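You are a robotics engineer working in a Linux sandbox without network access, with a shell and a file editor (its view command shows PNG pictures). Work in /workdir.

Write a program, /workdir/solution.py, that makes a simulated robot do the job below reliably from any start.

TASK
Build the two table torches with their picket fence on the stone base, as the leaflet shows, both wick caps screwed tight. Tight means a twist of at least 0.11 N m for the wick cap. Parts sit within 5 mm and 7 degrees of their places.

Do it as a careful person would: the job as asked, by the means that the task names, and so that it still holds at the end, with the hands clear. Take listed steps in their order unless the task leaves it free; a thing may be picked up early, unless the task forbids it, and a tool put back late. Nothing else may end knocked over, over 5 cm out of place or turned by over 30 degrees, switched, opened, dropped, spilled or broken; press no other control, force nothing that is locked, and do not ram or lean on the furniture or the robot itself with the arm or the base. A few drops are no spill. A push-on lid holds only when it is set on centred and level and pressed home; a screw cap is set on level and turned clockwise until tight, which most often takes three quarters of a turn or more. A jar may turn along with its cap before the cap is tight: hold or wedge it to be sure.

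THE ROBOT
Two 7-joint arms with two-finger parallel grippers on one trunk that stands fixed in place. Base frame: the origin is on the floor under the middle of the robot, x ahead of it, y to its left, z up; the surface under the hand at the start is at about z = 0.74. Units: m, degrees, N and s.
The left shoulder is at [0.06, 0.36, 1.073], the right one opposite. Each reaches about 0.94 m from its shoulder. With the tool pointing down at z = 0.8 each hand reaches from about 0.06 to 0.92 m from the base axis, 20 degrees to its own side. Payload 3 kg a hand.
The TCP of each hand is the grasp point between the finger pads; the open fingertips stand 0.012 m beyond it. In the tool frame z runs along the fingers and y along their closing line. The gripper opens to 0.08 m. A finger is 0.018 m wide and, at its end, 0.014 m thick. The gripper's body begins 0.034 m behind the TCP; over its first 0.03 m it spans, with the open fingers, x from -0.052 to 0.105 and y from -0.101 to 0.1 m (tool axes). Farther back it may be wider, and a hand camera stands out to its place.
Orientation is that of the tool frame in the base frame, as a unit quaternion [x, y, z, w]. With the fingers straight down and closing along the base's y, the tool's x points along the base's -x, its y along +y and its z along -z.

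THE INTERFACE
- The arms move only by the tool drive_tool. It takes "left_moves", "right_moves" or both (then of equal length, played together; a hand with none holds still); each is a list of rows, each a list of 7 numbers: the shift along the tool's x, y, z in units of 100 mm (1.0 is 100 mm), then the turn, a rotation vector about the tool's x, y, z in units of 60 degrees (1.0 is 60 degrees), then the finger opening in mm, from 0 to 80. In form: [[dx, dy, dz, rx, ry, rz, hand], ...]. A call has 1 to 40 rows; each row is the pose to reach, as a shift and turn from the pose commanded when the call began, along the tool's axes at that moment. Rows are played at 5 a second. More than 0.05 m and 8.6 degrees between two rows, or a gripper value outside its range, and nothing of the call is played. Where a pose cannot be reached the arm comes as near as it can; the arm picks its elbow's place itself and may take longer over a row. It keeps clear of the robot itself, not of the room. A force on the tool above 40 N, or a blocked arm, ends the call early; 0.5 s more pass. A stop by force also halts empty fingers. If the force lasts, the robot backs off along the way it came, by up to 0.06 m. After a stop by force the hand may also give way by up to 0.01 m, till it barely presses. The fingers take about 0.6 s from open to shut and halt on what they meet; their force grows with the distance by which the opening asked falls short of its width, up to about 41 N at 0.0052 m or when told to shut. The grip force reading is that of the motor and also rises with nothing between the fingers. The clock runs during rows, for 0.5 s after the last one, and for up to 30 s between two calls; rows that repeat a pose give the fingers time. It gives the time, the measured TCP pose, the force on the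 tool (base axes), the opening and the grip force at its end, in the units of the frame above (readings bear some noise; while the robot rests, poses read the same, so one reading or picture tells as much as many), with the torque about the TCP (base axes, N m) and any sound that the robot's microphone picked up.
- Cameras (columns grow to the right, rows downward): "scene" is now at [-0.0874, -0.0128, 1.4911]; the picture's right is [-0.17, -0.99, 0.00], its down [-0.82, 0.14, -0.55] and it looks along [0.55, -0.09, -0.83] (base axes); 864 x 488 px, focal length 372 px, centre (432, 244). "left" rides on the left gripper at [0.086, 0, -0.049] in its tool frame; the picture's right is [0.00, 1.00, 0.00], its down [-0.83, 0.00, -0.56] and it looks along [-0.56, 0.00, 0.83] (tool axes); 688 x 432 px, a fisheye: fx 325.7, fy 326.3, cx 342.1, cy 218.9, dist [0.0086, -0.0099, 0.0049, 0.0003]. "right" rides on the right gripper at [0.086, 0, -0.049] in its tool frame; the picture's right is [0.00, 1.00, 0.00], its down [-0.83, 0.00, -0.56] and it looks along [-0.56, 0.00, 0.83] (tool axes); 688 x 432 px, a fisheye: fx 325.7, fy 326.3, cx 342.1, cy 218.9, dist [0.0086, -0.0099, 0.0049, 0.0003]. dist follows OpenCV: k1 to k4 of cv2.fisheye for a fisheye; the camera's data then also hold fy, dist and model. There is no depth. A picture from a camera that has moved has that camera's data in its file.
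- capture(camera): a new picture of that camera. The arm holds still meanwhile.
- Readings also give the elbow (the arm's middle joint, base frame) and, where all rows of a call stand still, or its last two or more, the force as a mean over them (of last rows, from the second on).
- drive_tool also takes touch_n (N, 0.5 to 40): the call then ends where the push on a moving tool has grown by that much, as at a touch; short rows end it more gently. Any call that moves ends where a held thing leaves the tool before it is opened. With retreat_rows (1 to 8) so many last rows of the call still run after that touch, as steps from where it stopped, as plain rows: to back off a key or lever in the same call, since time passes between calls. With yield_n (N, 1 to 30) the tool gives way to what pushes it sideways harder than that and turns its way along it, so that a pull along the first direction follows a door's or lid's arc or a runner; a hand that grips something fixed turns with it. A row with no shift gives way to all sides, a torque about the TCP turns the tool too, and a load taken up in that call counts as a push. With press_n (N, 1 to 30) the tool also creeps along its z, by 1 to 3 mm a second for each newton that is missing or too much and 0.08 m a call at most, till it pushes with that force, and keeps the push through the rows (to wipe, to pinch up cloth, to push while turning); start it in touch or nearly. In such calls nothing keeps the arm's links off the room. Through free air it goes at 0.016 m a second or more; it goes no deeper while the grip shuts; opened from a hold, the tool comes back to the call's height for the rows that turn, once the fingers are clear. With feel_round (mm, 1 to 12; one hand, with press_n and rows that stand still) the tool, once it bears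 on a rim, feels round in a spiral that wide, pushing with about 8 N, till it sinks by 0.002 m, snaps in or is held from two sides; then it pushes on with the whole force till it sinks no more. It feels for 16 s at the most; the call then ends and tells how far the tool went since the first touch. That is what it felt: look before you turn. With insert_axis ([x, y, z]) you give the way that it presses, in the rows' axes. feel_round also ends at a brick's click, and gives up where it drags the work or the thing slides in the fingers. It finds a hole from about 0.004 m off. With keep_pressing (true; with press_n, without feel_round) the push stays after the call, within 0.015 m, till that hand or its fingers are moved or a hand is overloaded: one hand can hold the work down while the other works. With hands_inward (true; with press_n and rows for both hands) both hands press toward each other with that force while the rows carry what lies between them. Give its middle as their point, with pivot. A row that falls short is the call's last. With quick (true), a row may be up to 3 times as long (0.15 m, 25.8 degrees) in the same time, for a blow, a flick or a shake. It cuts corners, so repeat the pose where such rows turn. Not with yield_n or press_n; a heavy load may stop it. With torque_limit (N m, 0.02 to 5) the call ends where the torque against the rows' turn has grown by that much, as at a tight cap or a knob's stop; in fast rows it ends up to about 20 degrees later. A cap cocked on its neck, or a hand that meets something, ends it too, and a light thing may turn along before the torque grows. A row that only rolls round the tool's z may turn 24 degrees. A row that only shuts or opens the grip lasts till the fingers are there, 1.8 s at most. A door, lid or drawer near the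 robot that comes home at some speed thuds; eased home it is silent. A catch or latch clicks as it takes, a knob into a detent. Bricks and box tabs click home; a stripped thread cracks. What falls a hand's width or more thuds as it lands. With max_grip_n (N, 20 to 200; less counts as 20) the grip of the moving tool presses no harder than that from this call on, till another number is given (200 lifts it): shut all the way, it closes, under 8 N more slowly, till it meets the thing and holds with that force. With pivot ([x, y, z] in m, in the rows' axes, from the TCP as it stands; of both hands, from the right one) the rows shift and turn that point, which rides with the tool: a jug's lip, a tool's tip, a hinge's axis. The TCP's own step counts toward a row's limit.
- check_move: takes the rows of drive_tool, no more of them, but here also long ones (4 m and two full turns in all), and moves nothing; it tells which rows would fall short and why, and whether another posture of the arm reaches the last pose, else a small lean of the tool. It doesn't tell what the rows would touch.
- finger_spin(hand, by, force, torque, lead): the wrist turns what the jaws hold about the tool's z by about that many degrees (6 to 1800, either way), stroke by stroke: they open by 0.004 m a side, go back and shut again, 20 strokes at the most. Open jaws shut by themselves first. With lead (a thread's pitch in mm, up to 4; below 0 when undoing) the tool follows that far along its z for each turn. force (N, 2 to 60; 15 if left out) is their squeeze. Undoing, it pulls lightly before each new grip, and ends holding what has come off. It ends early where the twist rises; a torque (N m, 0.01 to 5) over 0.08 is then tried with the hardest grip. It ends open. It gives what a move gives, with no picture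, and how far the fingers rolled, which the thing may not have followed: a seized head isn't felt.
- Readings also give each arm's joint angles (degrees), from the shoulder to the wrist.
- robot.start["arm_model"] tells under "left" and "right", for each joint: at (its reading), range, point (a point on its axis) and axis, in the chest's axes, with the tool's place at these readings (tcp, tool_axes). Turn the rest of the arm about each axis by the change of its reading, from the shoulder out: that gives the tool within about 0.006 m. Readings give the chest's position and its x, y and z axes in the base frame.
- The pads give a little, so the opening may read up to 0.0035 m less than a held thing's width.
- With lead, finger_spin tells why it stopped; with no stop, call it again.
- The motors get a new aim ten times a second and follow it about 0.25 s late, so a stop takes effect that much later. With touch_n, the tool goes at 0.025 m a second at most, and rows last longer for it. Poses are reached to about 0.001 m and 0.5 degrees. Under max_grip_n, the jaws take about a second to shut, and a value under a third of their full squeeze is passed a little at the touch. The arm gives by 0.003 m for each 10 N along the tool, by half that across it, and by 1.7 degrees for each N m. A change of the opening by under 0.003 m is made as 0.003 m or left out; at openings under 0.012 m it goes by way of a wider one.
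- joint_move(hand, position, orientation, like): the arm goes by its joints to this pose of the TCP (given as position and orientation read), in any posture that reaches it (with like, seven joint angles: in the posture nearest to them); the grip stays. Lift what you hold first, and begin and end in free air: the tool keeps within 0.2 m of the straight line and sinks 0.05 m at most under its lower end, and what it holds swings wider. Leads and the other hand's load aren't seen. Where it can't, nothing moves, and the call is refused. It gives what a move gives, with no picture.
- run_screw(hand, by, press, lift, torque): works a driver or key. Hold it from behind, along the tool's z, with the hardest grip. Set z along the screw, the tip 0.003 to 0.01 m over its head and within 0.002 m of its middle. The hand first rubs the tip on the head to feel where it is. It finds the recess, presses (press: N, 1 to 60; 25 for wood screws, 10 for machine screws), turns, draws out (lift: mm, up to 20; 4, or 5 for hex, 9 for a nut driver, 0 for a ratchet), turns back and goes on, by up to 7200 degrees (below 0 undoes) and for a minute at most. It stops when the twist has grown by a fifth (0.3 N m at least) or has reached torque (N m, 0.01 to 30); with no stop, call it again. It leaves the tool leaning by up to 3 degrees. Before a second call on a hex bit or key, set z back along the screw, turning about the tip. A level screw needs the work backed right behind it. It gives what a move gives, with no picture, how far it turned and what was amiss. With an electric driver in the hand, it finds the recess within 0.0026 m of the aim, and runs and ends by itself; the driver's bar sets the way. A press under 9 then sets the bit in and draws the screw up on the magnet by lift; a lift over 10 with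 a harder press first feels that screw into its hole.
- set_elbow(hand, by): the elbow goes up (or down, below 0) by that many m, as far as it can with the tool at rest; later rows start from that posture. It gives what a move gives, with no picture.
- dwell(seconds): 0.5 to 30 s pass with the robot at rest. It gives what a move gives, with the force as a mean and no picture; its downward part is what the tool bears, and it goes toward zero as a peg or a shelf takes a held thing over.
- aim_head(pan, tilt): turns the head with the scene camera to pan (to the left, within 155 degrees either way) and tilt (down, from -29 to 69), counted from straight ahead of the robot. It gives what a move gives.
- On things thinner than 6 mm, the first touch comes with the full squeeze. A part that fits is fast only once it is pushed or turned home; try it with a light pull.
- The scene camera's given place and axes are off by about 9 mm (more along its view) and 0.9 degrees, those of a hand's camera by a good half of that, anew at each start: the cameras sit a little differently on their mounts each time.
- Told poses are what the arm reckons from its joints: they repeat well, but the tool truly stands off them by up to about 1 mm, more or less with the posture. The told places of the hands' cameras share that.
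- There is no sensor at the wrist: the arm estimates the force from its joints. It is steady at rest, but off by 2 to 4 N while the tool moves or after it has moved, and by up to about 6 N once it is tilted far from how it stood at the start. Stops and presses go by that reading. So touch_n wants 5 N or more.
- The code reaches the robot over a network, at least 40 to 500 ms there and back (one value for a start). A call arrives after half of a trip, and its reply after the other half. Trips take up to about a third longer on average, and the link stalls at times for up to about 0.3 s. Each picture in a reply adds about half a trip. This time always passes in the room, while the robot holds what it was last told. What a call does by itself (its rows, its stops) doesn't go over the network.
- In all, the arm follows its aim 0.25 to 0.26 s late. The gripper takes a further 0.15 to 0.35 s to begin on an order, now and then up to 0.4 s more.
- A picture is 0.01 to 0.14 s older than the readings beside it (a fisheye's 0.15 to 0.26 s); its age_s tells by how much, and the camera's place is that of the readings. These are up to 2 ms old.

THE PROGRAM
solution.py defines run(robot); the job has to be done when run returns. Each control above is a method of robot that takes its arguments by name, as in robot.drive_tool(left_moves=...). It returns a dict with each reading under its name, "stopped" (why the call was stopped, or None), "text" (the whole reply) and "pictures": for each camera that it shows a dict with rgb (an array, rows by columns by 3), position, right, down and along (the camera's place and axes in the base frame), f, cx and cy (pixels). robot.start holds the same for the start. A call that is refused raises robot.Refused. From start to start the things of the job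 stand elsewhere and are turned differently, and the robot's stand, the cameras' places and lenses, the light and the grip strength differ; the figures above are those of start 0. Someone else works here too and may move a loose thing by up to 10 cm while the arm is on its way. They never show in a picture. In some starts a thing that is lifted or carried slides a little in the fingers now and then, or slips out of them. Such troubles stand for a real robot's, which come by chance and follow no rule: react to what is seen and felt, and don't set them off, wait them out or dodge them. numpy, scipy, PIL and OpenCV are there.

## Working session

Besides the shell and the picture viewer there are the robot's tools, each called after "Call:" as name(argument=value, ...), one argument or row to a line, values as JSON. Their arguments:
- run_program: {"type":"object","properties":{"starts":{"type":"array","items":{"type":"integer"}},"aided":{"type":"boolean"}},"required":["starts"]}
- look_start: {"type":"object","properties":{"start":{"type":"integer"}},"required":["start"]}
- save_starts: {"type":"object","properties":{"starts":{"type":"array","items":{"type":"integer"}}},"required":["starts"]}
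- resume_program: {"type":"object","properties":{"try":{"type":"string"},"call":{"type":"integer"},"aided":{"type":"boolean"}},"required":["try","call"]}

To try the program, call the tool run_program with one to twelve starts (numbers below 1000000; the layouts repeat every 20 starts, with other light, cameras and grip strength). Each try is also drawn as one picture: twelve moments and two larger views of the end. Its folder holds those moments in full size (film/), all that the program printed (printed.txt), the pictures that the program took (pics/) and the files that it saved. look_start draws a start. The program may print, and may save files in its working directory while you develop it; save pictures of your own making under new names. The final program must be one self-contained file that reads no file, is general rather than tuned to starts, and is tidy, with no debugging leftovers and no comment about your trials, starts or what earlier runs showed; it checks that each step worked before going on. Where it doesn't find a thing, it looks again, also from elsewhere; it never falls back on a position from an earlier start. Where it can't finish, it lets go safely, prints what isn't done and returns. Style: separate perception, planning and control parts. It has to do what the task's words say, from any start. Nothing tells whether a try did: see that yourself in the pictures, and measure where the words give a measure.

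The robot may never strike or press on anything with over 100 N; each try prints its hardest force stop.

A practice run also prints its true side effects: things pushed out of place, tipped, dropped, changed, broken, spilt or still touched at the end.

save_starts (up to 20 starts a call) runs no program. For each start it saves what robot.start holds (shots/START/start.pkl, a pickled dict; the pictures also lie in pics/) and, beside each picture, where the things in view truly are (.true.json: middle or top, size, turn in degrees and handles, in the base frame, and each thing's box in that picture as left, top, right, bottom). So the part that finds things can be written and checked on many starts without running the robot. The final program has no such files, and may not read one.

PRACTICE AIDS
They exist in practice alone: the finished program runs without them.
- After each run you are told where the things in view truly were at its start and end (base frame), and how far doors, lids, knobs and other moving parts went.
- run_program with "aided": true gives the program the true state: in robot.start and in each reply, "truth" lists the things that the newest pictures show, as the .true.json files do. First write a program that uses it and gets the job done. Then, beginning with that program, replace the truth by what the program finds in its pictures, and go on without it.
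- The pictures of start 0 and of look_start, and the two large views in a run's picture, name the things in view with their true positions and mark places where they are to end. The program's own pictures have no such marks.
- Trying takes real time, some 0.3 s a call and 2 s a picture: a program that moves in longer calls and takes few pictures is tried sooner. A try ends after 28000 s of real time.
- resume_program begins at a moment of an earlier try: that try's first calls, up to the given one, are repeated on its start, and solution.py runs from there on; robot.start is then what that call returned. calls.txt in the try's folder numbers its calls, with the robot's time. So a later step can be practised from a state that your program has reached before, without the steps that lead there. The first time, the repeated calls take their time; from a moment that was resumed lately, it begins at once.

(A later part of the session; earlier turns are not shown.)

View /workdir/view/a.png

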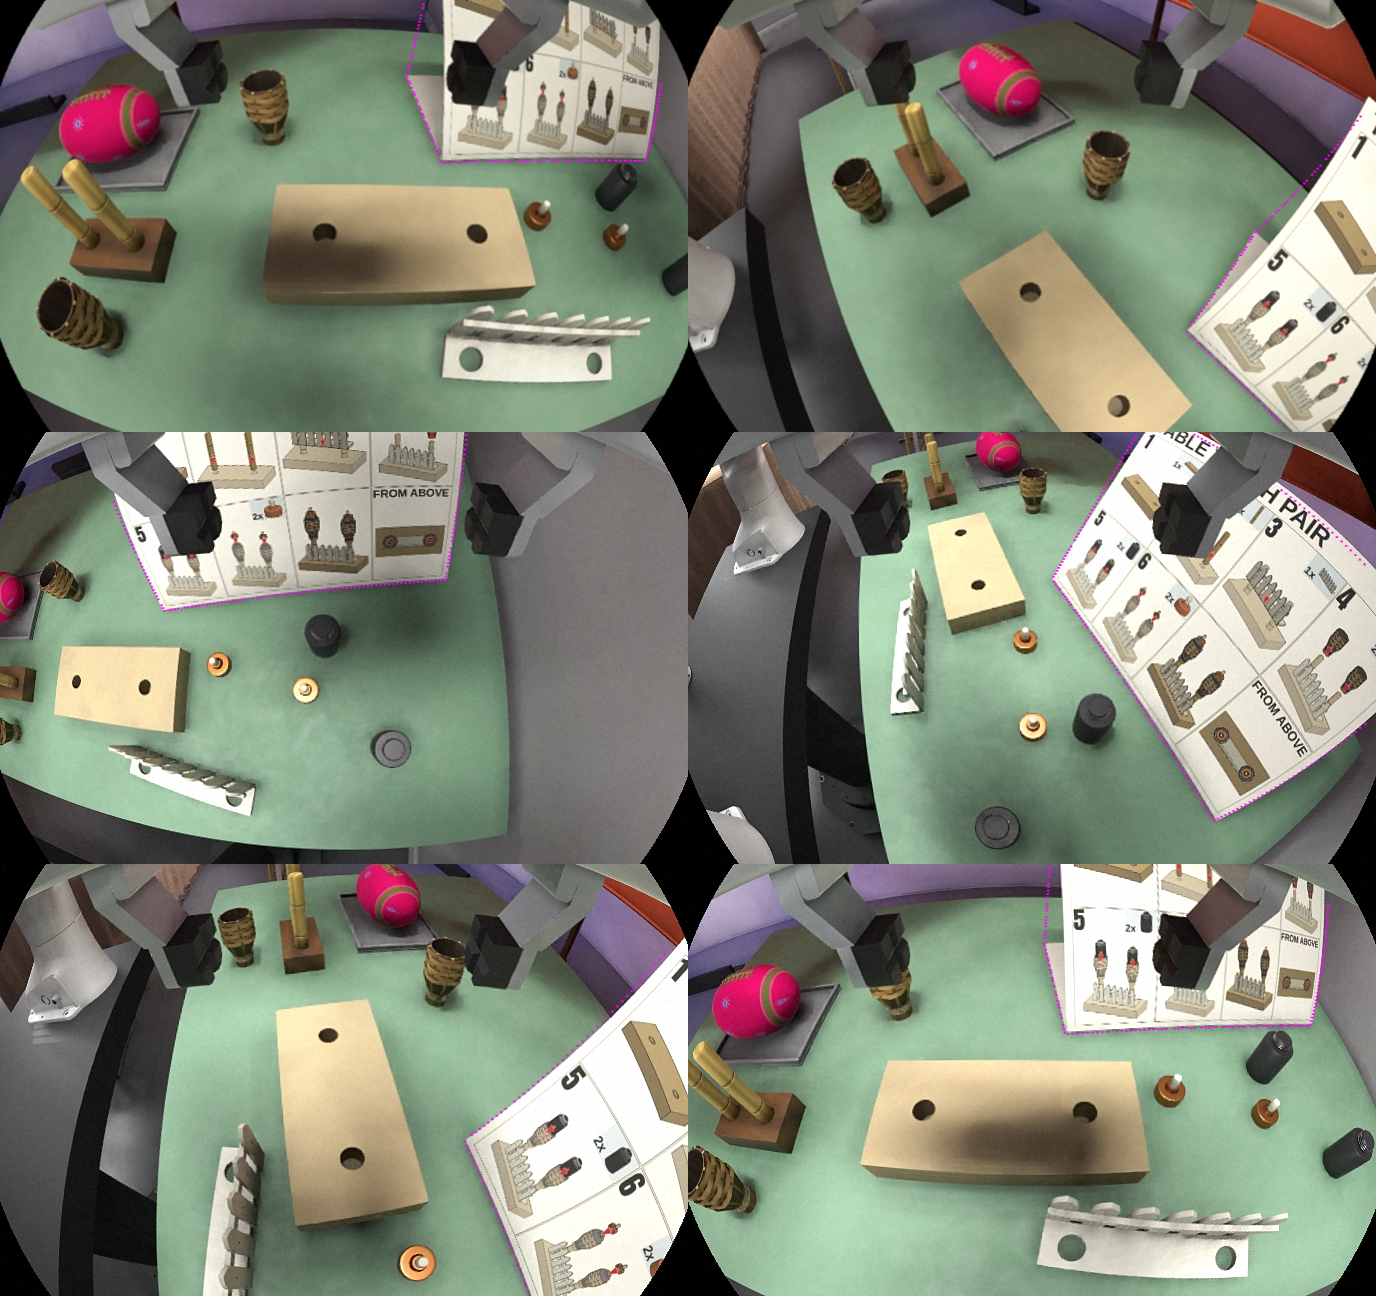

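```bash
cd /workdir; ls; ls dev src; wc -l src/*.py; cat build.sh
```

```text
__pycache__
build.sh
dev
pics
runs
shots
solution.py
src
start0
view
dev:
base.py
dimfit.py
dims.py
exp.py
fa.txt
fake.py
fake_a.txt
fb.txt
fsum.py
geo.py
held.py
kin.py
lg.sh
lib.py
lr.sh
o1.txt
o2.txt
replay.py
room.py
sheet.py
show.py
sl.py
sol_plain.py
src_020b
src_022
src_023
src_025
sub.py
t_after.py
t_cal.py
t_cap.py
t_cap2.py
t_cls.py
t_col.py
t_dbg.py
t_drift.py
t_edge.py
t_elb.py
t_f.py
t_fall.py
t_find.py
t_fing.py
t_fing2.py
t_l17.py
t_l5.py
t_lay.py
t_leaf.py
t_lf.py
t_plan.py
t_pred.py
t_reach.py
t_rect.py
t_room.py
t_search.py
t_sup.py
t_surv.py
t_tint.py
t_up.py
t_up2.py
t_v.py
t_x.py
trace.py
v1.py
v2.py
v3.py
v4.py
v5.py
x_drop.py
x_hook.py
x_real.py
x_slip.py
x_top.py

src:
10_head.py
20_shapes.py
30_view.py
35_fit.py
40_search.py
50_world.py
60_body.py
65_plan.py
70_control.py
80_job.py
   68 src/10_head.py
  247 src/20_shapes.py
   97 src/30_view.py
  117 src/35_fit.py
   86 src/40_search.py
  206 src/50_world.py
  193 src/60_body.py
  327 src/65_plan.py
  161 src/70_control.py
  395 src/80_job.py
 1897 total
#!/bin/bash
cd /workdir; if [ "$1" = final ]; then cat src/*.py > solution.py; else cat src/*.py dev/trace.py "$@" > solution.py; fi; python3 -m py_compile solution.py && wc -l solution.py
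```

```bash
cd /workdir; cat src/10_head.py src/20_shapes.py src/30_view.py src/35_fit.py
```

```text
"""Builds the two table torches and their picket fence on the stone base.

The steps follow the leaflet: canes into the stone, fence over the canes, baskets on the
canes, canisters into the baskets, wick caps on and tight. Lengths are in m, angles in
degrees. The parts of this file: shapes, perception, planning, control, the job.
"""
from collections import Counter
from contextlib import suppress
from dataclasses import dataclass, replace
from functools import cache, cached_property, partial
from itertools import product

import cv2
import numpy as np
from scipy.ndimage import binary_erosion, binary_opening
from scipy.spatial import ConvexHull, KDTree
from scipy.spatial.distance import cdist
from scipy.spatial.transform import Rotation

cv2.setNumThreads(1)

TABLE = 0.74
UP = np.array([0.0, 0.0, 1.0])


class Trouble(Exception):
    """A step did not work."""


def placed(position, yaw=0.0):
    """The upright frame at a position, as a 4 x 4 matrix."""
    frame = np.eye(4)
    frame[:3, :3] = Rotation.from_euler("z", yaw, degrees=True).as_matrix()
    frame[:3, 3] = position
    return frame


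def nudge(change):
    """The frame for a shift and a turn (a rotation vector in rad)."""
    frame = placed(change[:3])
    frame[:3, :3] = Rotation.from_rotvec(change[3:]).as_matrix()
    return frame


def tipped(lean):
    return nudge(np.radians([0, 0, 0, -lean, 0, 0]))


def apply(frame, points):
    return np.asarray(points) @ frame[:3, :3].T + frame[:3, 3]


def yaw_of(frame):
    return np.degrees(np.arctan2(frame[1, 0], frame[0, 0]))


def lean_of(frame):
    return np.degrees(np.arccos(np.clip(frame[2, 2], -1, 1)))


def wrapped(angle):
    return (angle + 180) % 360 - 180


def length(vectors):
    return np.linalg.norm(vectors, axis=-1)


# ======================================================================== shapes


def ring(radius, z, x=0.0, y=0.0, count=40):
    turn = np.linspace(0, 2 * np.pi, count, endpoint=False)
    return np.c_[x + radius * np.cos(turn), y + radius * np.sin(turn), np.full(count, z)]


def lathe(*profile):
    """A convex round body from (radius, height) pairs."""
    return np.concatenate([ring(radius, z) for radius, z in profile])


def block(xs, ys, zs):
    return np.array([(x, y, z) for x in xs for y in ys for z in zs], float)


def trace(corners, spacing):
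    """Evenly spaced points and their directions along a closed line."""
    steps = np.roll(corners, -1, axis=0) - corners
    sizes = length(steps)
    ends = np.cumsum(sizes)
    at = np.arange(spacing / 2, ends[-1], spacing)
    i = np.searchsorted(ends, at)
    directions = steps[i] / sizes[i, None]
    return corners[i] + directions * (at - ends[i] + sizes[i])[:, None], directions


class Shape:
    """A thing as convex pieces, and further edges that show on it. Its origin is under its foot."""

    def __init__(self, colour, pieces, edges=(), spacing=0.002):
        self.colour, self.pieces, self.edges, self.spacing = colour, pieces, list(edges), spacing
        self.faces = [np.unique(ConvexHull(piece).equations.round(7), axis=0) for piece in pieces]
        self.corners = np.concatenate(pieces)
        self.height = self.corners[:, 2].max()

    def moved(self, frame):
        return Shape(self.colour, [apply(frame, piece) for piece in self.pieces],
                     [apply(frame, edge) for edge in self.edges], self.spacing)

    def distance(self, points):
        """About how far the points are outside the thing; below 0 inside."""
        return np.min([(points @ f[:, :3].T + f[:, 3]).max(axis=1) for f in self.faces], axis=0)

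    @cached_property
    def balls(self):
        """Small balls (x, y, z, radius) that line the surface from within."""
        axes = [np.arange(low + 0.002, high, 0.008) for low, high in zip(self.corners.min(0), self.corners.max(0))]
        points = np.stack(np.meshgrid(*axes), axis=-1).reshape(-1, 3)
        sparse = np.unique(np.round(self.corners / 0.005), axis=0, return_index=True)[1]
        balls = np.r_[np.c_[points, -self.distance(points)], np.c_[self.corners[sparse], 0 * sparse]]
        return balls[(balls[:, 3] >= 0) & (balls[:, 3] < 0.008)]

    def hides(self, eye, points, skin=0.0004):
        """Which of the points lie behind the thing as seen from the eye."""
        hidden = np.zeros(len(points), bool)
        for faces in self.faces:
            rate = (points - eye) @ faces[:, :3].T
            reach = -(faces[:, :3] @ eye + faces[:, 3] + skin) / np.where(rate == 0, 1e-12, rate)
            enters = np.where(rate < 0, reach, 0).max(axis=1)
            leaves = np.where(rate >= 0, reach, 1).min(axis=1)
            hidden |= enters < np.minimum(leaves, 1)
        return hidden

    def outline(self, eye):
        """Points and directions of the edges that can be seen from the eye."""
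        along = self.corners.mean(axis=0) - eye
        axes = np.linalg.svd(along[None])[2]
        lines = list(self.edges)
        for piece in self.pieces:
            seen = (piece - eye) @ axes.T
            flat = (seen[:, 1:] / seen[:, :1]).astype(np.float32)
            lines.append(piece[cv2.convexHull(flat, returnPoints=False)[:, 0]])
        traces = [trace(line, self.spacing) for line in lines]
        points, directions = (np.concatenate(part) for part in zip(*traces))
        shown = ~self.hides(eye, points)
        return points[shown], directions[shown]


HOLE_Y = 0.07
STONE_TOP = 0.036
STONE_SHAPE = Shape(
    "sand", [block((-0.055, 0.055), (-0.12, 0.12), (0, STONE_TOP))],
    [block((-0.055, 0.055), (-0.12, 0.12), (STONE_TOP,))[[0, 1, 3, 2]]]
    + [ring(0.0106, STONE_TOP, y=y) for y in (-HOLE_Y, HOLE_Y)], spacing=0.003)


CANE_SHAPE = Shape("bamboo", [lathe((0.0083, 0), (0.01, 0.0037), (0.01, 0.1363), (0.0083, 0.14))])

# What a cane stands in, be it its holder or the stone.
SOCKET_SHAPE = Shape("sand", [lathe((0.018, -0.006), (0.018, 0.026))])

WALL_X = -0.019
PLATE_TOP = 0.008
PICKET = ((0.009, 0), (0.009, 0.0634), (0.0059, 0.072), (0, 0.0785))
FENCE_SHAPE = Shape(
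    "white",
    [block((WALL_X, 0.019), (-0.095, 0.095), (0, PLATE_TOP)),
     block((WALL_X, -0.0147), (-0.095, 0.095), (0.0465, 0.0558))]
    + [np.concatenate([block((-0.023, WALL_X), (y - half, y + half), (z,)) for half, z in PICKET])
       for y in 0.028 * np.arange(-3, 4)],
    [ring(0.0112, PLATE_TOP, y=y) for y in (-HOLE_Y, HOLE_Y)], spacing=0.003)

BASKET_SHAPE = Shape(
    "wicker",
    [lathe((0.0149, 0), (0.0149, 0.02)), lathe((0.016, 0.011), (0.016, 0.018)),
     lathe((0.0158, 0.0207), (0.026, 0.0455), (0.0262, 0.0815), (0.0234, 0.088))],
    [ring(0.022, 0.088)])

CANISTER_SHAPE = Shape(
    "black",
    [lathe((0.0196, 0), (0.021, 0.0019), (0.021, 0.0528), (0.0196, 0.055)),
     lathe((0.0126, 0.05), (0.0126, 0.0622), (0.0114, 0.065))])

CAP_SHAPE = Shape(
    "copper",
    [lathe((0.0151, 0), (0.016, 0.0005), (0.016, 0.0135), (0.014, 0.015)),
     lathe((0.0046, 0.0192), (0.0051, 0.0304), (0.0035, 0.033))],
    [ring(0.0153, 0.0142)], spacing=0.0015)

# The leaflet leans back on its stand. Its origin is at the middle of its front edge.
LEAFLET_SHAPE = Shape(
    "white", [np.concatenate([block((x,), (-0.21, 0.21), (z,)) for x, z in ((0, 0), (0.135, 0.265), (0.193, 0))])],
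    spacing=0.006)

# A finger's pad, tip, shank and root as seen along the tool's x: y from its inner face, and z.
FINGER = (((0.0002, 0.0089), (0.009, 0.0089), (0.009, -0.0063), (0.0002, -0.0063)),
          ((0.009, 0.0089), (0.014, 0.0089), (0.014, -0.0063), (0.009, -0.0063)),
          ((0.008, -0.0066), (0.0155, -0.0066), (0.026, -0.0225), (0.0183, -0.0225)),
          ((0.013, -0.0235), (0.026, -0.0235), (0.026, -0.036), (0.013, -0.036)))


@cache
def fingers_shape(opening):
    """Both fingers, in the tool's frame."""
    return Shape("black", [np.array([(x, side * (opening / 2 + y), z) for x in (-0.0088, 0.0088) for y, z in piece])
                           for side in (-1, 1) for piece in FINGER])


@dataclass(frozen=True)
class Kind:
    """A kind of part and how it is handled. Heights count from the table."""
    name: str
    shape: Shape
    grip: tuple             # where the fingers take it, in its own frame
    width: float            # between the fingers
    opening: float          # of the fingers round it
    entry: float            # the height at which it begins to go onto its seat
    seat: float
    stands: float = 0.0     # the height of its foot where it is laid out
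    round: bool = True
    lies: tuple = ()        # the leans at which it rests when it has fallen over
    handles: tuple = ()     # how far from its foot the fingers may take it then
    aside: tuple = (0,)     # how far to the side of the grip they may take it to move it out of a tight place
    most_tip: float = 90.0  # how far the hand turns it up to stand it; 0 if it goes straight to its seat


STONE = Kind("stone", STONE_SHAPE, (0, 0, 0), 0.11, 0, entry=0, seat=0, round=False)
LEAFLET = Kind("leaflet", LEAFLET_SHAPE, (0, 0, 0), 0, 0, entry=0, seat=0, round=False)
CANE = Kind("cane", CANE_SHAPE, (0, 0, 0.122), 0.0192, 0.044, entry=STONE_TOP, seat=0.008, stands=0.006,
            lies=(90,), handles=(0.115, 0.07, 0.025))
FENCE = Kind("fence", FENCE_SHAPE, (-0.021, 0, 0.07), 0.0036, 0.03, entry=0.148, seat=STONE_TOP, round=False,
             aside=(0, -0.028, 0.028, -0.056, 0.056))
BASKET = Kind("basket", BASKET_SHAPE, (0, 0, 0.070), 0.052, 0.075, entry=0.148, seat=0.126,
              lies=(76, 90, 179), handles=(0.068, 0.01))
CANISTER = Kind("canister", CANISTER_SHAPE, (0, 0, 0.054), 0.0406, 0.064, entry=0.214, seat=0.1715,
                lies=(90,), handles=(0.043, 0.0325), most_tip=85)
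CAP = Kind("cap", CAP_SHAPE, (0, 0, 0.018), 0.031, 0.054, entry=0.2365, seat=0.2335,
           lies=(90, 123), handles=(0.011,), most_tip=0)
TORCHES = {"left": HOLE_Y, "right": -HOLE_Y}
# The parts in the leaflet's order, with their seats along the stone.
PARTS = {kind: TORCHES if kind.round else {"picket": 0.0} for kind in (CANE, FENCE, BASKET, CANISTER, CAP)}
SEATS = [(kind, y) for kind, seats in PARTS.items() for y in seats.values()]
GOES_ON = {FENCE: CANE, BASKET: CANE, CANISTER: BASKET, CAP: CANISTER}
CAP_TIGHT = 0.2265
LOWEST_GRIP = 0.018


@dataclass(eq=False)
class Thing:
    kind: Kind
    frame: np.ndarray

    @property
    def shape(self):
        return self.kind.shape

    @property
    def place(self):
        return self.frame[:3, 3]

    @property
    def middle(self):
        return apply(self.frame, self.shape.height / 2 * UP)

    @property
    def lowest(self):
        """The height of its lowest point over the table."""
        return apply(self.frame, self.shape.corners)[:, 2].min() - TABLE

    @property
    def fallen(self):
        return self.kind.round and lean_of(self.frame) > 8

    @property
    def heading(self):
        """The way its foot points if it has fallen; else the way its x points, if that matters."""
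        if self.fallen:
            return np.degrees(np.arctan2(-self.frame[1, 2], -self.frame[0, 2]))
        return 0.0 if self.kind.round else yaw_of(self.frame)

    def grips(self):
        """The points at which the fingers may take it, the best one first."""
        standing = self.kind.grip + np.outer(self.kind.aside, (0, 1, 0))
        points = apply(self.frame, np.outer(self.kind.handles, UP) if self.fallen else standing)
        return np.maximum(points, (-np.inf, -np.inf, TABLE + self.lowest + LOWEST_GRIP))

    def balls(self):
        return np.c_[apply(self.frame, self.shape.balls[:, :3]), self.shape.balls[:, 3]]

    def upright(self):
        """The thing as it stands on the table once it has settled on its foot."""
        return Thing(self.kind, placed([*self.middle[:2], TABLE], yaw_of(self.frame)))

    def set_on(self, spot, turn=0.0, tip=0.0):
        """The thing as it touches the table with its middle over a spot, turned about the vertical and tipped up."""
        hinge = np.cross(self.frame[:3, 2], UP)
        tilt = nudge(np.r_[0, 0, 0, np.radians(tip) * hinge / max(length(hinge), 1e-9)])
        there = Thing(self.kind, placed([*spot[:2], TABLE], turn) @ tilt @ placed(-self.middle) @ self.frame)
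        there.frame[2, 3] -= there.lowest
        return there

    def span(self, tool):
        """How far a tool's fingers have to be apart to pass on both sides of it."""
        balls = Thing(self.kind, np.linalg.inv(tool) @ self.frame).balls()
        between = balls[np.abs(balls[:, 0]) - balls[:, 3] < 0.012]
        return 2 * (np.abs(between[:, 1]) + between[:, 3]).max(initial=0)

    def gripped(self, tool):
        """Its frame from a tool once the fingers have set it square and centred it."""
        frame = np.linalg.inv(tool) @ self.frame
        axis = frame[:3, 2]
        if abs(axis[1]) < 0.7:
            frame = nudge(np.r_[0, 0, 0, Rotation.align_vectors(axis * (1, 0, 1), axis)[0].as_rotvec()]) @ frame
            frame[1, 3] -= apply(frame, self.kind.grip)[1]
        return frame
# ======================================================================== perception


# Bounds on log(R/G), log(G/B) and log(G), each counted from the table's own colour.
COLOURS = {
    "table": ((-0.15, 0.17), (-0.045, 0.11), (-1.6, 0.7)),
    "sand": ((0.22, 0.38), (-0.02, 0.17), (-0.85, 1.0)),
    "white": ((0.07, 0.28), (-0.24, -0.02), (-0.65, 1.2)),
    "bamboo": ((0.27, 0.50), (0.18, 0.60), (-1.0, 0.6)),
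    "wicker": ((0.25, 0.53), (-0.08, 0.42), (-3.5, -0.35)),
    "black": ((0.05, 0.30), (-0.28, -0.04), (-2.5, -0.7)),
    "copper": ((0.36, 0.85), (0.05, 0.70), (-1.3, 0.7)),
    "orange": ((0.90, 2.00), (-0.05, 0.70), (-1.8, 0.4)),
}
BIT = {name: 1 << i for i, name in enumerate(COLOURS)}
FINGER_ROW = 305
HAND_CAMERA = (0.086, 0, -0.049)


class View:
    """One picture, with the place and lens of its camera. A hand's camera is placed by the tool's frame."""

    def __init__(self, picture, tool=None, hiders=()):
        self.rgb = np.ascontiguousarray(picture["rgb"], np.uint8)
        self.told = np.eye(4)
        self.told[:3, :3] = np.array([picture["right"], picture["down"], picture["along"]]).T
        self.told[:3, 3] = picture["position"] if tool is None else apply(tool, HAND_CAMERA)
        self.focal = np.array([picture["f"], picture.get("fy", picture["f"])])
        self.centre = np.array([picture["cx"], picture["cy"]])
        self.fisheye = picture.get("dist")
        self.tool, self.hiders = tool, list(hiders)
        self.correct(np.zeros(6))

    @cached_property
    def smooth(self):
        return cv2.GaussianBlur(self.rgb.astype(np.float32), (0, 0), 0.6)

    @cached_property
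    def colours(self):
        """For each pixel, the bits of the colours that it may have."""
        red, green, blue = cv2.split(np.log(cv2.GaussianBlur(self.rgb.astype(np.float32), (0, 0), 1) + 6))
        tones = cv2.merge([red - green, green - blue, green])
        table = (tones[..., 0] < -0.12) & (tones[..., 1] > 0.06)
        if table.any():
            tones -= np.median(tones[table], axis=0)
        bits = sum(cv2.inRange(tones, *np.transpose(bounds)) & BIT[name] for name, bounds in COLOURS.items())
        bits[self.rgb[..., 0] > 248] = BIT["sand"] | BIT["white"] | BIT["copper"] | BIT["bamboo"]
        return bits

    def colours_at(self, points):
        """The colour bits at the points, and which of the points are in clear view."""
        pixels = self.project(points)
        shown = self.shows(pixels)
        columns, rows = np.moveaxis(np.rint(pixels * shown[..., None]).astype(int), -1, 0)
        bits = self.colours[rows, columns] * shown
        if self.tool is not None:
            bits[rows >= FINGER_ROW] &= BIT["table"]
            shown &= (rows < FINGER_ROW) | (bits > 0)
        return bits, shown

    def correct(self, mount):
        """Takes the camera to sit on its mount by this shift and turn (rad) otherwise than told."""
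        self.mount, self.frame = mount, self.told @ nudge(mount)
        self.eye = self.frame[:3, 3]

    def project(self, points):
        """Pixels of points in the base frame; far outside the picture for points behind it."""
        seen = (points - self.eye.astype(points.dtype)) @ self.frame[:3, :3].astype(points.dtype)
        across, depth = seen[..., :2], seen[..., 2]
        if self.fisheye is None:
            scale = 1 / np.maximum(depth, 1e-4)
        else:
            radius = np.hypot(across[..., 0], across[..., 1]) + 1e-9
            angle = np.arctan2(radius, depth)
            scale = angle * np.polyval([*self.fisheye[::-1], 1], np.minimum(angle**2, 2)) / radius
        return (across * scale[..., None] * self.focal + self.centre).astype(points.dtype)

    def shows(self, pixels, border=2):
        size = np.array(self.rgb.shape[1::-1])
        inside = ((pixels >= border) & (pixels < size - 1 - border)).all(axis=-1)
        if self.fisheye is not None:
            inside &= length((pixels - self.centre) / self.focal) < 1.05
        return inside

    def edge_strength(self, pixels, normals, reach):
        """How sharply the colour changes at each half pixel along the normals."""
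        steps = np.arange(-2 * reach - 2, 2 * reach + 3) / 2
        spots = pixels[:, None] + steps[:, None] * normals[:, None]
        along = normals[:, None, ::-1] * [1, -1]
        colour = sum(sample(self.smooth, spots + k * along) for k in (-1, 0, 1)) / 3
        change = length(colour[:, 4:] - colour[:, :-4])
        level = length(colour[:, 4:] + colour[:, :-4]) / 2
        return change / np.sqrt(level + 30) * self.shows(spots[:, 2:-2])


def sample(image, pixels):
    return cv2.remap(image, pixels.astype(np.float32), None, cv2.INTER_LINEAR)


@dataclass
class Fit:
    frame: np.ndarray
    support: float


def edge_rows(shape, frame, view, hiders, axes):
    """The shape's outline in a view: pixels, normals, and how far they move along the normals
    as the thing is nudged in the frame of the axes (6 columns) or the camera in its own (6 more)."""
    points, directions = shape.outline(apply(np.linalg.inv(frame), view.eye))
    world = apply(frame, points)
    pixels = view.project(world)
    tangents = view.project(apply(frame, points + 1e-4 * directions)) - pixels
    broadside = length(tangents) * length(world - view.eye) / (1e-4 * view.focal[0])
    keep = view.shows(pixels) & (np.diff(np.floor(np.cumsum(broadside)), prepend=0) > 0)
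    for other, place in [*hiders, *(hider for hider in view.hiders if hider[0] is not shape)]:
        back = np.linalg.inv(place)
        keep &= ~other.hides(apply(back, view.eye), apply(back, world), skin=-0.001)
    world, pixels, tangents = world[keep], pixels[keep], tangents[keep]
    normals = tangents[:, ::-1] * [1, -1] / length(tangents)[:, None]
    slope = np.stack([((view.project(world + 1e-5 * axis) - pixels) * normals).sum(axis=1) / 1e-5
                      for axis in np.eye(3)], axis=1)
    columns = [np.c_[slope @ f[:3, :3], np.cross(world - f[:3, 3], slope) @ f[:3, :3]]
               for f in (axes, view.frame)]
    return pixels, normals, np.c_[columns[0], -columns[1]]


def worth(rows):
    """Weights that sum to 1, and favour the outline's points that tell what few others tell."""
    leverage = (rows * np.linalg.solve(rows.T @ rows + np.eye(rows.shape[1]), rows.T).T).sum(axis=1)
    return leverage / leverage.sum()


def vote(strength, slopes, slack):
    """Of many trial nudges, the one that lays the outline on the most edges."""
    reach = strength.shape[1] // 2
    score = cv2.GaussianBlur(np.minimum(strength, 2.5), (0, 1), 2.0)
    rows, weights = np.arange(len(score)), worth(slopes * slack)
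    random = np.random.default_rng(0)
    best = np.zeros(len(slack))
    for spread in (1.0, 0.4, 0.15):
        trials = best + random.normal(size=(500, len(slack))) * slack * spread
        trials[0] = best
        moves = np.clip(np.rint(2 * trials @ slopes.T).astype(int), -reach, reach) + reach
        unlikely = 0.01 * ((trials / np.maximum(slack, 1e-9)) ** 2).sum(axis=1)
        best = trials[(score[rows, moves] @ weights - unlikely).argmax()]
    return best


def nearest_edges(strength, spread):
    """For each row the offset in pixels of the strong edge near its middle, and its strength."""
    offsets = (np.arange(strength.shape[1]) - strength.shape[1] // 2) / 2
    left, middle, right = strength[:, :-2], strength[:, 1:-1], strength[:, 2:]
    peaks = np.where((middle >= left) & (middle > right), middle, 0)
    rows = np.arange(len(peaks))
    i = (peaks * np.exp(-0.5 * (offsets[1:-1] / spread) ** 2)).argmax(axis=1)
    left, middle, right = left[rows, i], middle[rows, i], right[rows, i]
    between = (right - left) / np.maximum(2 * (2 * middle - left - right), 1e-6)
    return offsets[1:-1][i] + np.clip(between, -0.5, 0.5) / 2, peaks[rows, i]


def fit_outline(shape, frame, views, slack, hiders=(), in_hand=False, mount_slack=(0,) * 6):
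    """Moves the shape from a guessed frame until its outline lies on the edges in the views.

    slack tells how far off the guess may be: shifts along and turns about level axes at its foot.
    With in_hand the frame and the slack count from the tool. With mount_slack the views' camera
    is fitted too, and left corrected.
    """
    def moved(by):
        return axes @ nudge(by) @ np.linalg.inv(axes) @ frame

    axes = np.eye(4) if in_hand else placed(frame[:3, 3], yaw_of(frame))
    slack = np.r_[slack, mount_slack] * np.tile([1, 1, 1, *[np.pi / 180] * 3], 2)
    change, support, mount = np.zeros(12), 0.0, views[0].mount
    for spread in (None, 2.5, 1.5, 1.0, 1.0):
        now = moved(change[:6])
        rows = []
        for view in views:
            if any(mount_slack):
                view.correct(mount + change[6:])
            base = view.tool if in_hand else np.eye(4)
            rows.append(edge_rows(shape, base @ now, view, hiders, base @ axes @ nudge(change[:6])))
        slopes = np.concatenate([row[2] for row in rows])
        if len(slopes) < 20:
            return Fit(frame, 0.0)
        reach = 6 if spread else int(np.clip(3 * length(slopes * slack).max(), 6, 60))
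        strength = np.concatenate([view.edge_strength(*row[:2], reach)
                                   for view, row in zip(views, rows) if len(row[0])])
        if spread is None:
            change = vote(strength, slopes, slack)
            continue
        offsets, peaks = nearest_edges(strength, 1.5 * spread)
        step, scaled = np.zeros(12), slopes * slack
        for _ in range(5):
            misses = offsets - slopes @ step
            weights = np.minimum(peaks, 1.5) / (1 + (1.5 * misses / spread) ** 2) ** 2 / 6
            pull = scaled.T @ (weights * offsets) - change / np.maximum(slack, 1e-9)
            step = slack * np.linalg.solve(scaled.T * weights @ scaled + np.eye(12), pull)
        change = change + step
        support = worth(scaled) @ ((np.abs(misses) < 0.9 + 0.0003 * length(slopes[:, :3])) & (peaks > 0.5))
    return Fit(moved(change[:6]), support)


def locate(shape, frame, views, slacks, hiders=(), in_hand=False):
    """The fit within the first slack, or within a further one if that is distinctly better."""
    best = None
    for slack in slacks:
        fit = fit_outline(shape, frame, views, slack, hiders, in_hand)
        if best is None or fit.support > best.support + 0.08:
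            best = fit
        if best.support > 0.9:
            break
    return best
```

```bash
cd /workdir; cat src/40_search.py src/50_world.py
```

```text
CELL = 0.005
LEVEL = 0.01
LOW_LEVELS = 4
PARASOL_RIM = TABLE + 0.28


class Volume:
    """What colours the views show for each cell of a box of space over the table."""

    def __init__(self, views, middle, reach, height):
        xs, ys = (np.arange(c - r, c + r, CELL, dtype=np.float32) for c, r in zip(middle, reach))
        self.ground = np.stack(np.meshgrid(xs, ys, indexing="ij"), axis=-1)
        self.heights = np.arange(LEVEL / 2, height, LEVEL)
        self.bits = np.zeros((len(views), len(self.heights), len(xs), len(ys)), np.uint8)
        self.seen = np.zeros(self.bits.shape[1:], np.uint8)
        for k, height in enumerate(self.heights):
            points = np.dstack([self.ground, np.full(self.seen[k].shape, TABLE + height, np.float32)])
            for i, view in enumerate(views):
                self.bits[i, k], shown = view.colours_at(points)
                self.seen[k] += shown

    def count(self, colour):
        return (self.bits & BIT[colour] > 0).sum(axis=0, dtype=np.uint8)

    def share(self, colour):
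        return self.count(colour) / np.maximum(self.seen, 1).astype(np.float32)

    def table(self):
        """Which cells lie over the table."""
        green = cv2.morphologyEx(np.uint8(self.share("table")[0] > 0.5), cv2.MORPH_OPEN, np.ones((5, 5), np.uint8))
        mask = np.zeros_like(green)
        if green.any():
            cv2.fillConvexPoly(mask, cv2.convexHull(cv2.findNonZero(green)), 1)
        return mask > 0

    def matches(self, shape, yaws, foot=0.0, count=4):
        """The frames at which the shape is most filled with its colour and has the table around it."""
        contrast = self.share(shape.colour) - self.share("table")
        radius = length(shape.corners[:, :2]).max()
        half = int(radius / CELL) + 4
        steps = np.arange(-half, half + 1) * CELL
        levels = np.flatnonzero(self.heights < foot + shape.height + 0.015)
        z, x, y = np.meshgrid(self.heights[levels] - foot, steps, steps, indexing="ij")
        distance = shape.distance(np.c_[x.ravel(), y.ravel(), z.ravel()]).reshape(x.shape)
        inside = np.clip(0.5 - distance / CELL, 0, 1)
        around = (distance > 0.005) & (distance < 0.016)
        weights = inside / inside.sum() - 0.8 * around / around.sum()
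        scores = np.zeros((len(yaws), *self.ground.shape[:2]), np.float32)
        for score, yaw in zip(scores, yaws):
            turn = cv2.getRotationMatrix2D((half, half), float(yaw), 1)
            for k in levels:
                score += cv2.filter2D(contrast[k], -1, cv2.warpAffine(weights[k], turn, weights[k].shape))
        scores[:, ~binary_erosion(self.table(), iterations=3)] = -1
        found = []
        for _ in range(count):
            i, *cell = np.unravel_index(scores.argmax(), scores.shape)
            place = self.ground[tuple(cell)]
            found.append((float(scores.max()), placed([*place, TABLE + foot], yaws[i])))
            alike = np.abs(wrapped(np.asarray(yaws) - yaws[i])) < 45
            scores[alike[:, None, None] & (length(self.ground - place) < 0.035)] = -1
        return found

    def clutter(self):
        """Points on whatever stands on the table: where no view sees through to the table's top.

        Thin columns are left out: they are gaps between things into which no view reached.
        """
        solid = np.logical_and.accumulate(self.count("table") == 0, axis=0)
        solid &= np.logical_or.accumulate(binary_erosion(self.table(), iterations=3)) & (self.seen[0] >= 2)
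        solid = solid[:, ::2, ::2]
        solid[LOW_LEVELS:] = binary_opening(solid[LOW_LEVELS:], np.ones((1, 5, 5)))
        k, i, j = np.nonzero(solid & ~binary_erosion(solid, border_value=1))
        return np.c_[self.ground[2 * i, 2 * j], TABLE + self.heights[k]]


def parasol_points(views):
    """Points on the rim of the parasol that reaches over the table, and on its canopy."""
    xs, ys = np.meshgrid(np.arange(0.3, 1.4, CELL), np.arange(-0.7, 0.9, CELL))
    plane = np.dstack([xs, ys, np.full(xs.shape, PARASOL_RIM)])
    orange = sum(view.colours_at(plane)[0] & BIT["orange"] > 0 for view in views)
    inner = cv2.morphologyEx(np.uint8(orange > 0), cv2.MORPH_OPEN, np.ones((9, 9), np.uint8)) > 0
    if not inner.any():
        return np.zeros((0, 3))
    corners = plane[inner][ConvexHull(plane[inner][:, :2]).vertices]
    rim, directions = trace(corners, 0.012)
    return np.concatenate([rim + rise * (np.cross(UP, directions) + UP) for rise in (0, 0.02, 0.04, 0.06)])


# The share of a thing's outline that lies on edges in the pictures.
FAINT_SUPPORT, LEAST_SUPPORT, FAIR_SUPPORT, SURE_SUPPORT = 0.38, 0.55, 0.62, 0.72
# What a part's standing as it was laid out counts for, beside that share.
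LIKELY = 0.04
STONE_YAWS = np.arange(-40, 41, 10)
# How far a thing is likely to be, and how far it may be, from where it is thought to be:
# shifts along and turns about x, y and z.
KNOWN_STONE = ((0.003, 0.003, 0, 0, 0, 1),)
SPOTTED_STONE = ((0.006, 0.006, 0, 0, 0, 4),)
STANDING = ((0.004, 0.004, 0, 0, 0, 3), (0.012, 0.012, 0, 0, 0, 8))
LAID_OUT = ((0.004, 0.004, 0.0007, 0, 0, 3), (0.012, 0.012, 0.0007, 0, 0, 8))
ASKEW = ((0.007, 0.007, 0.0007, 0, 0, 10), (0.006, 0.006, 0.006, 8, 8, 5))
BUILT = ((0.0015, 0.0015, 0.0005, 1, 1, 0.5), (0.006, 0.006, 0.001, 3, 3, 1))
PLACED = ((0.0015, 0.0015, 0.002, 1.5, 1.5, 0.5), (0.007, 0.007, 0.001, 2, 2, 1), (0.003, 0.003, 0.005, 8, 8, 2))
HELD = ((0.0015, 0.0012, 0.0006, 1, 2, 0.5), (0.003, 0.0012, 0.006, 1, 6, 0.5))
# The leans that are tried for a part that has come to rest against something.
PROPPED = (30, 45, 60, 75, 105, 120, 135)
MOUNT_GUESSES = list(product((-0.007, 0, 0.007), (-0.007, 0, 0.007), (-0.01, 0, 0.01)))
MOUNT_SHIFT, MOUNT_TURN = (0.003, 0.003, 0.004, 0, 0, 0), (0.0003, 0.0003, 0.0003, 0.4, 0.4, 0.4)


def spread_out(things, crowd):
    """The things in their order, but only so many at one place."""
    kept = []
    for thing in things:
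        if sum(length((thing.middle - other.middle)[:2]) < 0.05 for other in kept) < crowd:
            kept.append(thing)
    return kept


class World:
    """Where things are, as far as the pictures have shown."""

    def __init__(self):
        self.stone, self.middle = None, None
        self.built, self.loose = {}, []
        self.room, self.sides, self.table = None, None, None

    def others(self, *left_out):
        return [thing for thing in (self.stone, *self.built.values(), *self.loose) if thing not in left_out]

    def seat(self, kind, y):
        return self.stone.frame @ placed((0, y, kind.seat))

    def bearers(self, kind, y):
        """The parts on which a part of this kind goes."""
        return [thing for (other, at), thing in self.built.items()
                if other is GOES_ON.get(kind) and (at == y or not kind.round)]

    def mouth(self, kind, y):
        """The frame at which a part begins to go onto its seat."""
        tops = np.array([apply(thing.frame, thing.shape.height * UP) for thing in self.bearers(kind, y)])
        if len(tops) == 0:
            return self.stone.frame @ placed((0, y, kind.entry))
        across = (tops[0] - tops[-1]) * np.sign(tops[0, 1] - tops[-1, 1])
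        return placed([*tops.mean(axis=0)[:2], TABLE + kind.entry], np.degrees(np.arctan2(-across[0], across[1])))

    def sits(self, thing, y):
        """Whether a part is upright and all the way down on its seat."""
        kind = thing.kind
        beside = length(thing.place[:2] - self.mouth(kind, y)[:2, 3])
        above = thing.place[2] - TABLE - kind.seat
        return beside < 0.012 and above < 0.004 and lean_of(thing.frame) < 7

    def due(self, thing):
        """The vacant seat for a loose part that is nearest to it, as y along the stone."""
        vacant = [y for y in PARTS[thing.kind].values() if (thing.kind, y) not in self.built]
        return min(vacant, key=lambda y: length(self.seat(thing.kind, y)[:3, 3] - thing.place))

    def rate(self, thing, views, slacks):
        """Corrects a thing's frame if the views show it near there; tells how much of its outline they show."""
        hiders = [(other.shape, other.frame) for other in self.others(thing)
                  if length(other.place[:2] - thing.place[:2]) < 0.25]
        if thing.kind is CANE and not thing.fallen:
            hiders.append((SOCKET_SHAPE, thing.frame))
        turns = thing.fallen or not thing.kind.round
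        fit = locate(thing.shape, thing.frame, views, np.multiply(slacks, [1] * 5 + [turns]), hiders)
        if fit.support >= LEAST_SUPPORT:
            self.shift(thing, fit.frame)
        return fit.support

    def measure(self, thing, views, slacks):
        """Corrects a thing's frame by the views; tells whether they show it there."""
        return self.rate(thing, views, slacks) >= LEAST_SUPPORT

    def shift(self, thing, frame):
        if thing is self.stone:
            for part in self.built.values():
                part.frame = frame @ np.linalg.inv(thing.frame) @ part.frame
        thing.frame = frame

    def spot_stone(self, views):
        """Takes the stone to be at the likeliest place; tells whether anything there is like it."""
        middle, reach = ((0.62, 0), (0.35, 0.35)) if self.middle is None else (self.middle, (0.26, 0.35))
        score, frame = Volume(views, middle, reach, 0.06).matches(STONE.shape, STONE_YAWS, count=1)[0]
        if score < 0.5:
            return False
        self.stone = self.stone or Thing(STONE, frame)
        self.shift(self.stone, frame)
        return True

    def find_stone(self, views):
        return (self.measure(self.stone, views, KNOWN_STONE)
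                or self.spot_stone(views) and self.measure(self.stone, views, SPOTTED_STONE))

    def calibrate(self, views):
        """How a hand's camera sits on its mount: the fingers show its shift, and the stone its turn."""
        def fit_fingers(shown, mount):
            for view in shown:
                view.correct(mount)
            return fit_outline(shown[0].hiders[0][0], np.eye(4), shown, (0,) * 6, in_hand=True, mount_slack=MOUNT_SHIFT)

        trials = [(fit_fingers(views[1:3], np.r_[shift, 0, 0, 0]).support, views[1].mount) for shift in MOUNT_GUESSES]
        mount = max(trials, key=lambda trial: trial[0])[1]
        for _ in range(3):
            near = fit_fingers(views, mount)
            far = fit_outline(STONE.shape, self.stone.frame, views, (0.005, 0.005, 0.001, 0.05, 0.05, 2),
                              mount_slack=MOUNT_TURN)
            self.shift(self.stone, placed([*far.frame[:2, 3], TABLE], yaw_of(far.frame)))
            mount = views[0].mount
        if min(near.support, far.support) < LEAST_SUPPORT:
            raise Trouble("the stone and the fingers are not seen clearly")
        return mount

    def missing(self, kind):
        return len(PARTS[kind]) - sum(thing.kind is kind for thing in self.others())

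    def is_new(self, thing):
        """Whether a part of its kind is missing, and no known thing is in its place."""
        return self.missing(thing.kind) and all(
            other.shape.distance(apply(np.linalg.inv(other.frame), [thing.middle]))[0] > 0.006 for other in self.others())

    def on_stone(self, thing):
        return self.apart(thing.middle[None], [self.stone])[0] < 0.01

    def guesses(self, volume, kind, leans, feet, count):
        """The likeliest places for a part that rests at one of these leans and heights."""
        found = []
        for lean, foot in product(leans, feet):
            rest = Thing(kind, tipped(lean)).set_on((0, 0)).frame
            rest[2, 3] -= TABLE
            yaws = [0] if kind.round and not lean else np.arange(-180, 180, 7.5)
            found += [(score, Thing(kind, frame @ rest))
                      for score, frame in volume.matches(kind.shape.moved(rest), yaws, foot, count=8)]
        things = [thing for _, thing in sorted(found, key=lambda match: -match[0]) if self.is_new(thing)]
        return spread_out(things, crowd=5)[:count]

    def tumbles(self, thing):
        """Such a part at this one's place, in all the ways that it may lie."""
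        for lean, turn in product(thing.kind.lies, range(0, 360, 30)):
            frame = Thing(thing.kind, tipped(lean)).set_on(thing.middle, turn).frame
            yield Thing(thing.kind, placed(STONE_TOP * self.on_stone(thing) * UP) @ frame)

    def adopt(self, supports, least):
        """Takes the best of the rated guesses for the missing parts."""
        for thing in sorted(supports, key=supports.get, reverse=True):
            if supports[thing] >= least and self.is_new(thing):
                thing.frame[2, 3] -= min(thing.lowest, 0)
                self.loose.append(thing)

    def find_parts(self, views):
        """Looks for the missing parts: first as they are laid out, then as they may have come down."""
        volume, supports = Volume(views, self.middle + (0.04, 0), (0.3, 0.62), 0.2), {}
        for kind in filter(self.missing, PARTS):
            for thing in filter(self.is_new, self.guesses(volume, kind, [0], [kind.stands], 8)):
                supports[thing] = self.rate(thing, views, LAID_OUT) + LIKELY
                self.adopt(supports, SURE_SUPPORT)
        for kind in filter(self.missing, PARTS):
            for thing in self.guesses(volume, kind, [0, *kind.lies], [0, STONE_TOP], 24):
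                supports[thing] = self.rate(thing, views, ASKEW)
        self.adopt(supports, SURE_SUPPORT)
        hints = [thing for thing in supports if supports[thing] >= FAINT_SUPPORT and self.is_new(thing)]
        for thing in spread_out(sorted(hints, key=supports.get, reverse=True), crowd=1)[:3]:
            supports |= {other: self.rate(other, views, ASKEW) for other in self.tumbles(thing)}
        self.adopt(supports, FAIR_SUPPORT)
        for kind in filter(self.missing, PARTS):
            for thing in self.guesses(volume, kind, PROPPED if kind.round else (), [0], 16):
                supports[thing] = self.rate(thing, views, ASKEW)
        self.adopt(supports, FAIR_SUPPORT)

    def find_seated(self, views, kind, y):
        """Looks whether a missing part has come down on this seat."""
        for height in np.arange(0, kind.entry - kind.seat + 0.005, 0.008):
            thing = Thing(kind, placed(height * UP) @ self.seat(kind, y))
            if self.missing(kind) and self.rate(thing, views, PLACED) >= FAIR_SUPPORT:
                self.loose.append(thing)
                return

    def map_room(self, views, scenes):
        """Notes the table and everything over it that is not part of the job."""
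        volume = Volume(views, self.middle + (0.04, 0), (0.3, 0.68), 0.28)
        clutter = volume.clutter()
        points = np.r_[clutter[self.apart(clutter, self.others()) > 0.012], parasol_points(scenes)]
        self.room = np.c_[points, np.full(len(points), 0.003)]
        self.table = volume.ground[binary_erosion(volume.table(), iterations=16)]
        across = volume.ground[volume.table()][:, 1]
        self.sides = (across.min(), across.max())

    @staticmethod
    def apart(points, things):
        """How far the points are from the things, as seen from above."""
        return KDTree(np.concatenate([thing.balls()[:, :2] for thing in things])).query(points[:, :2])[0]
```

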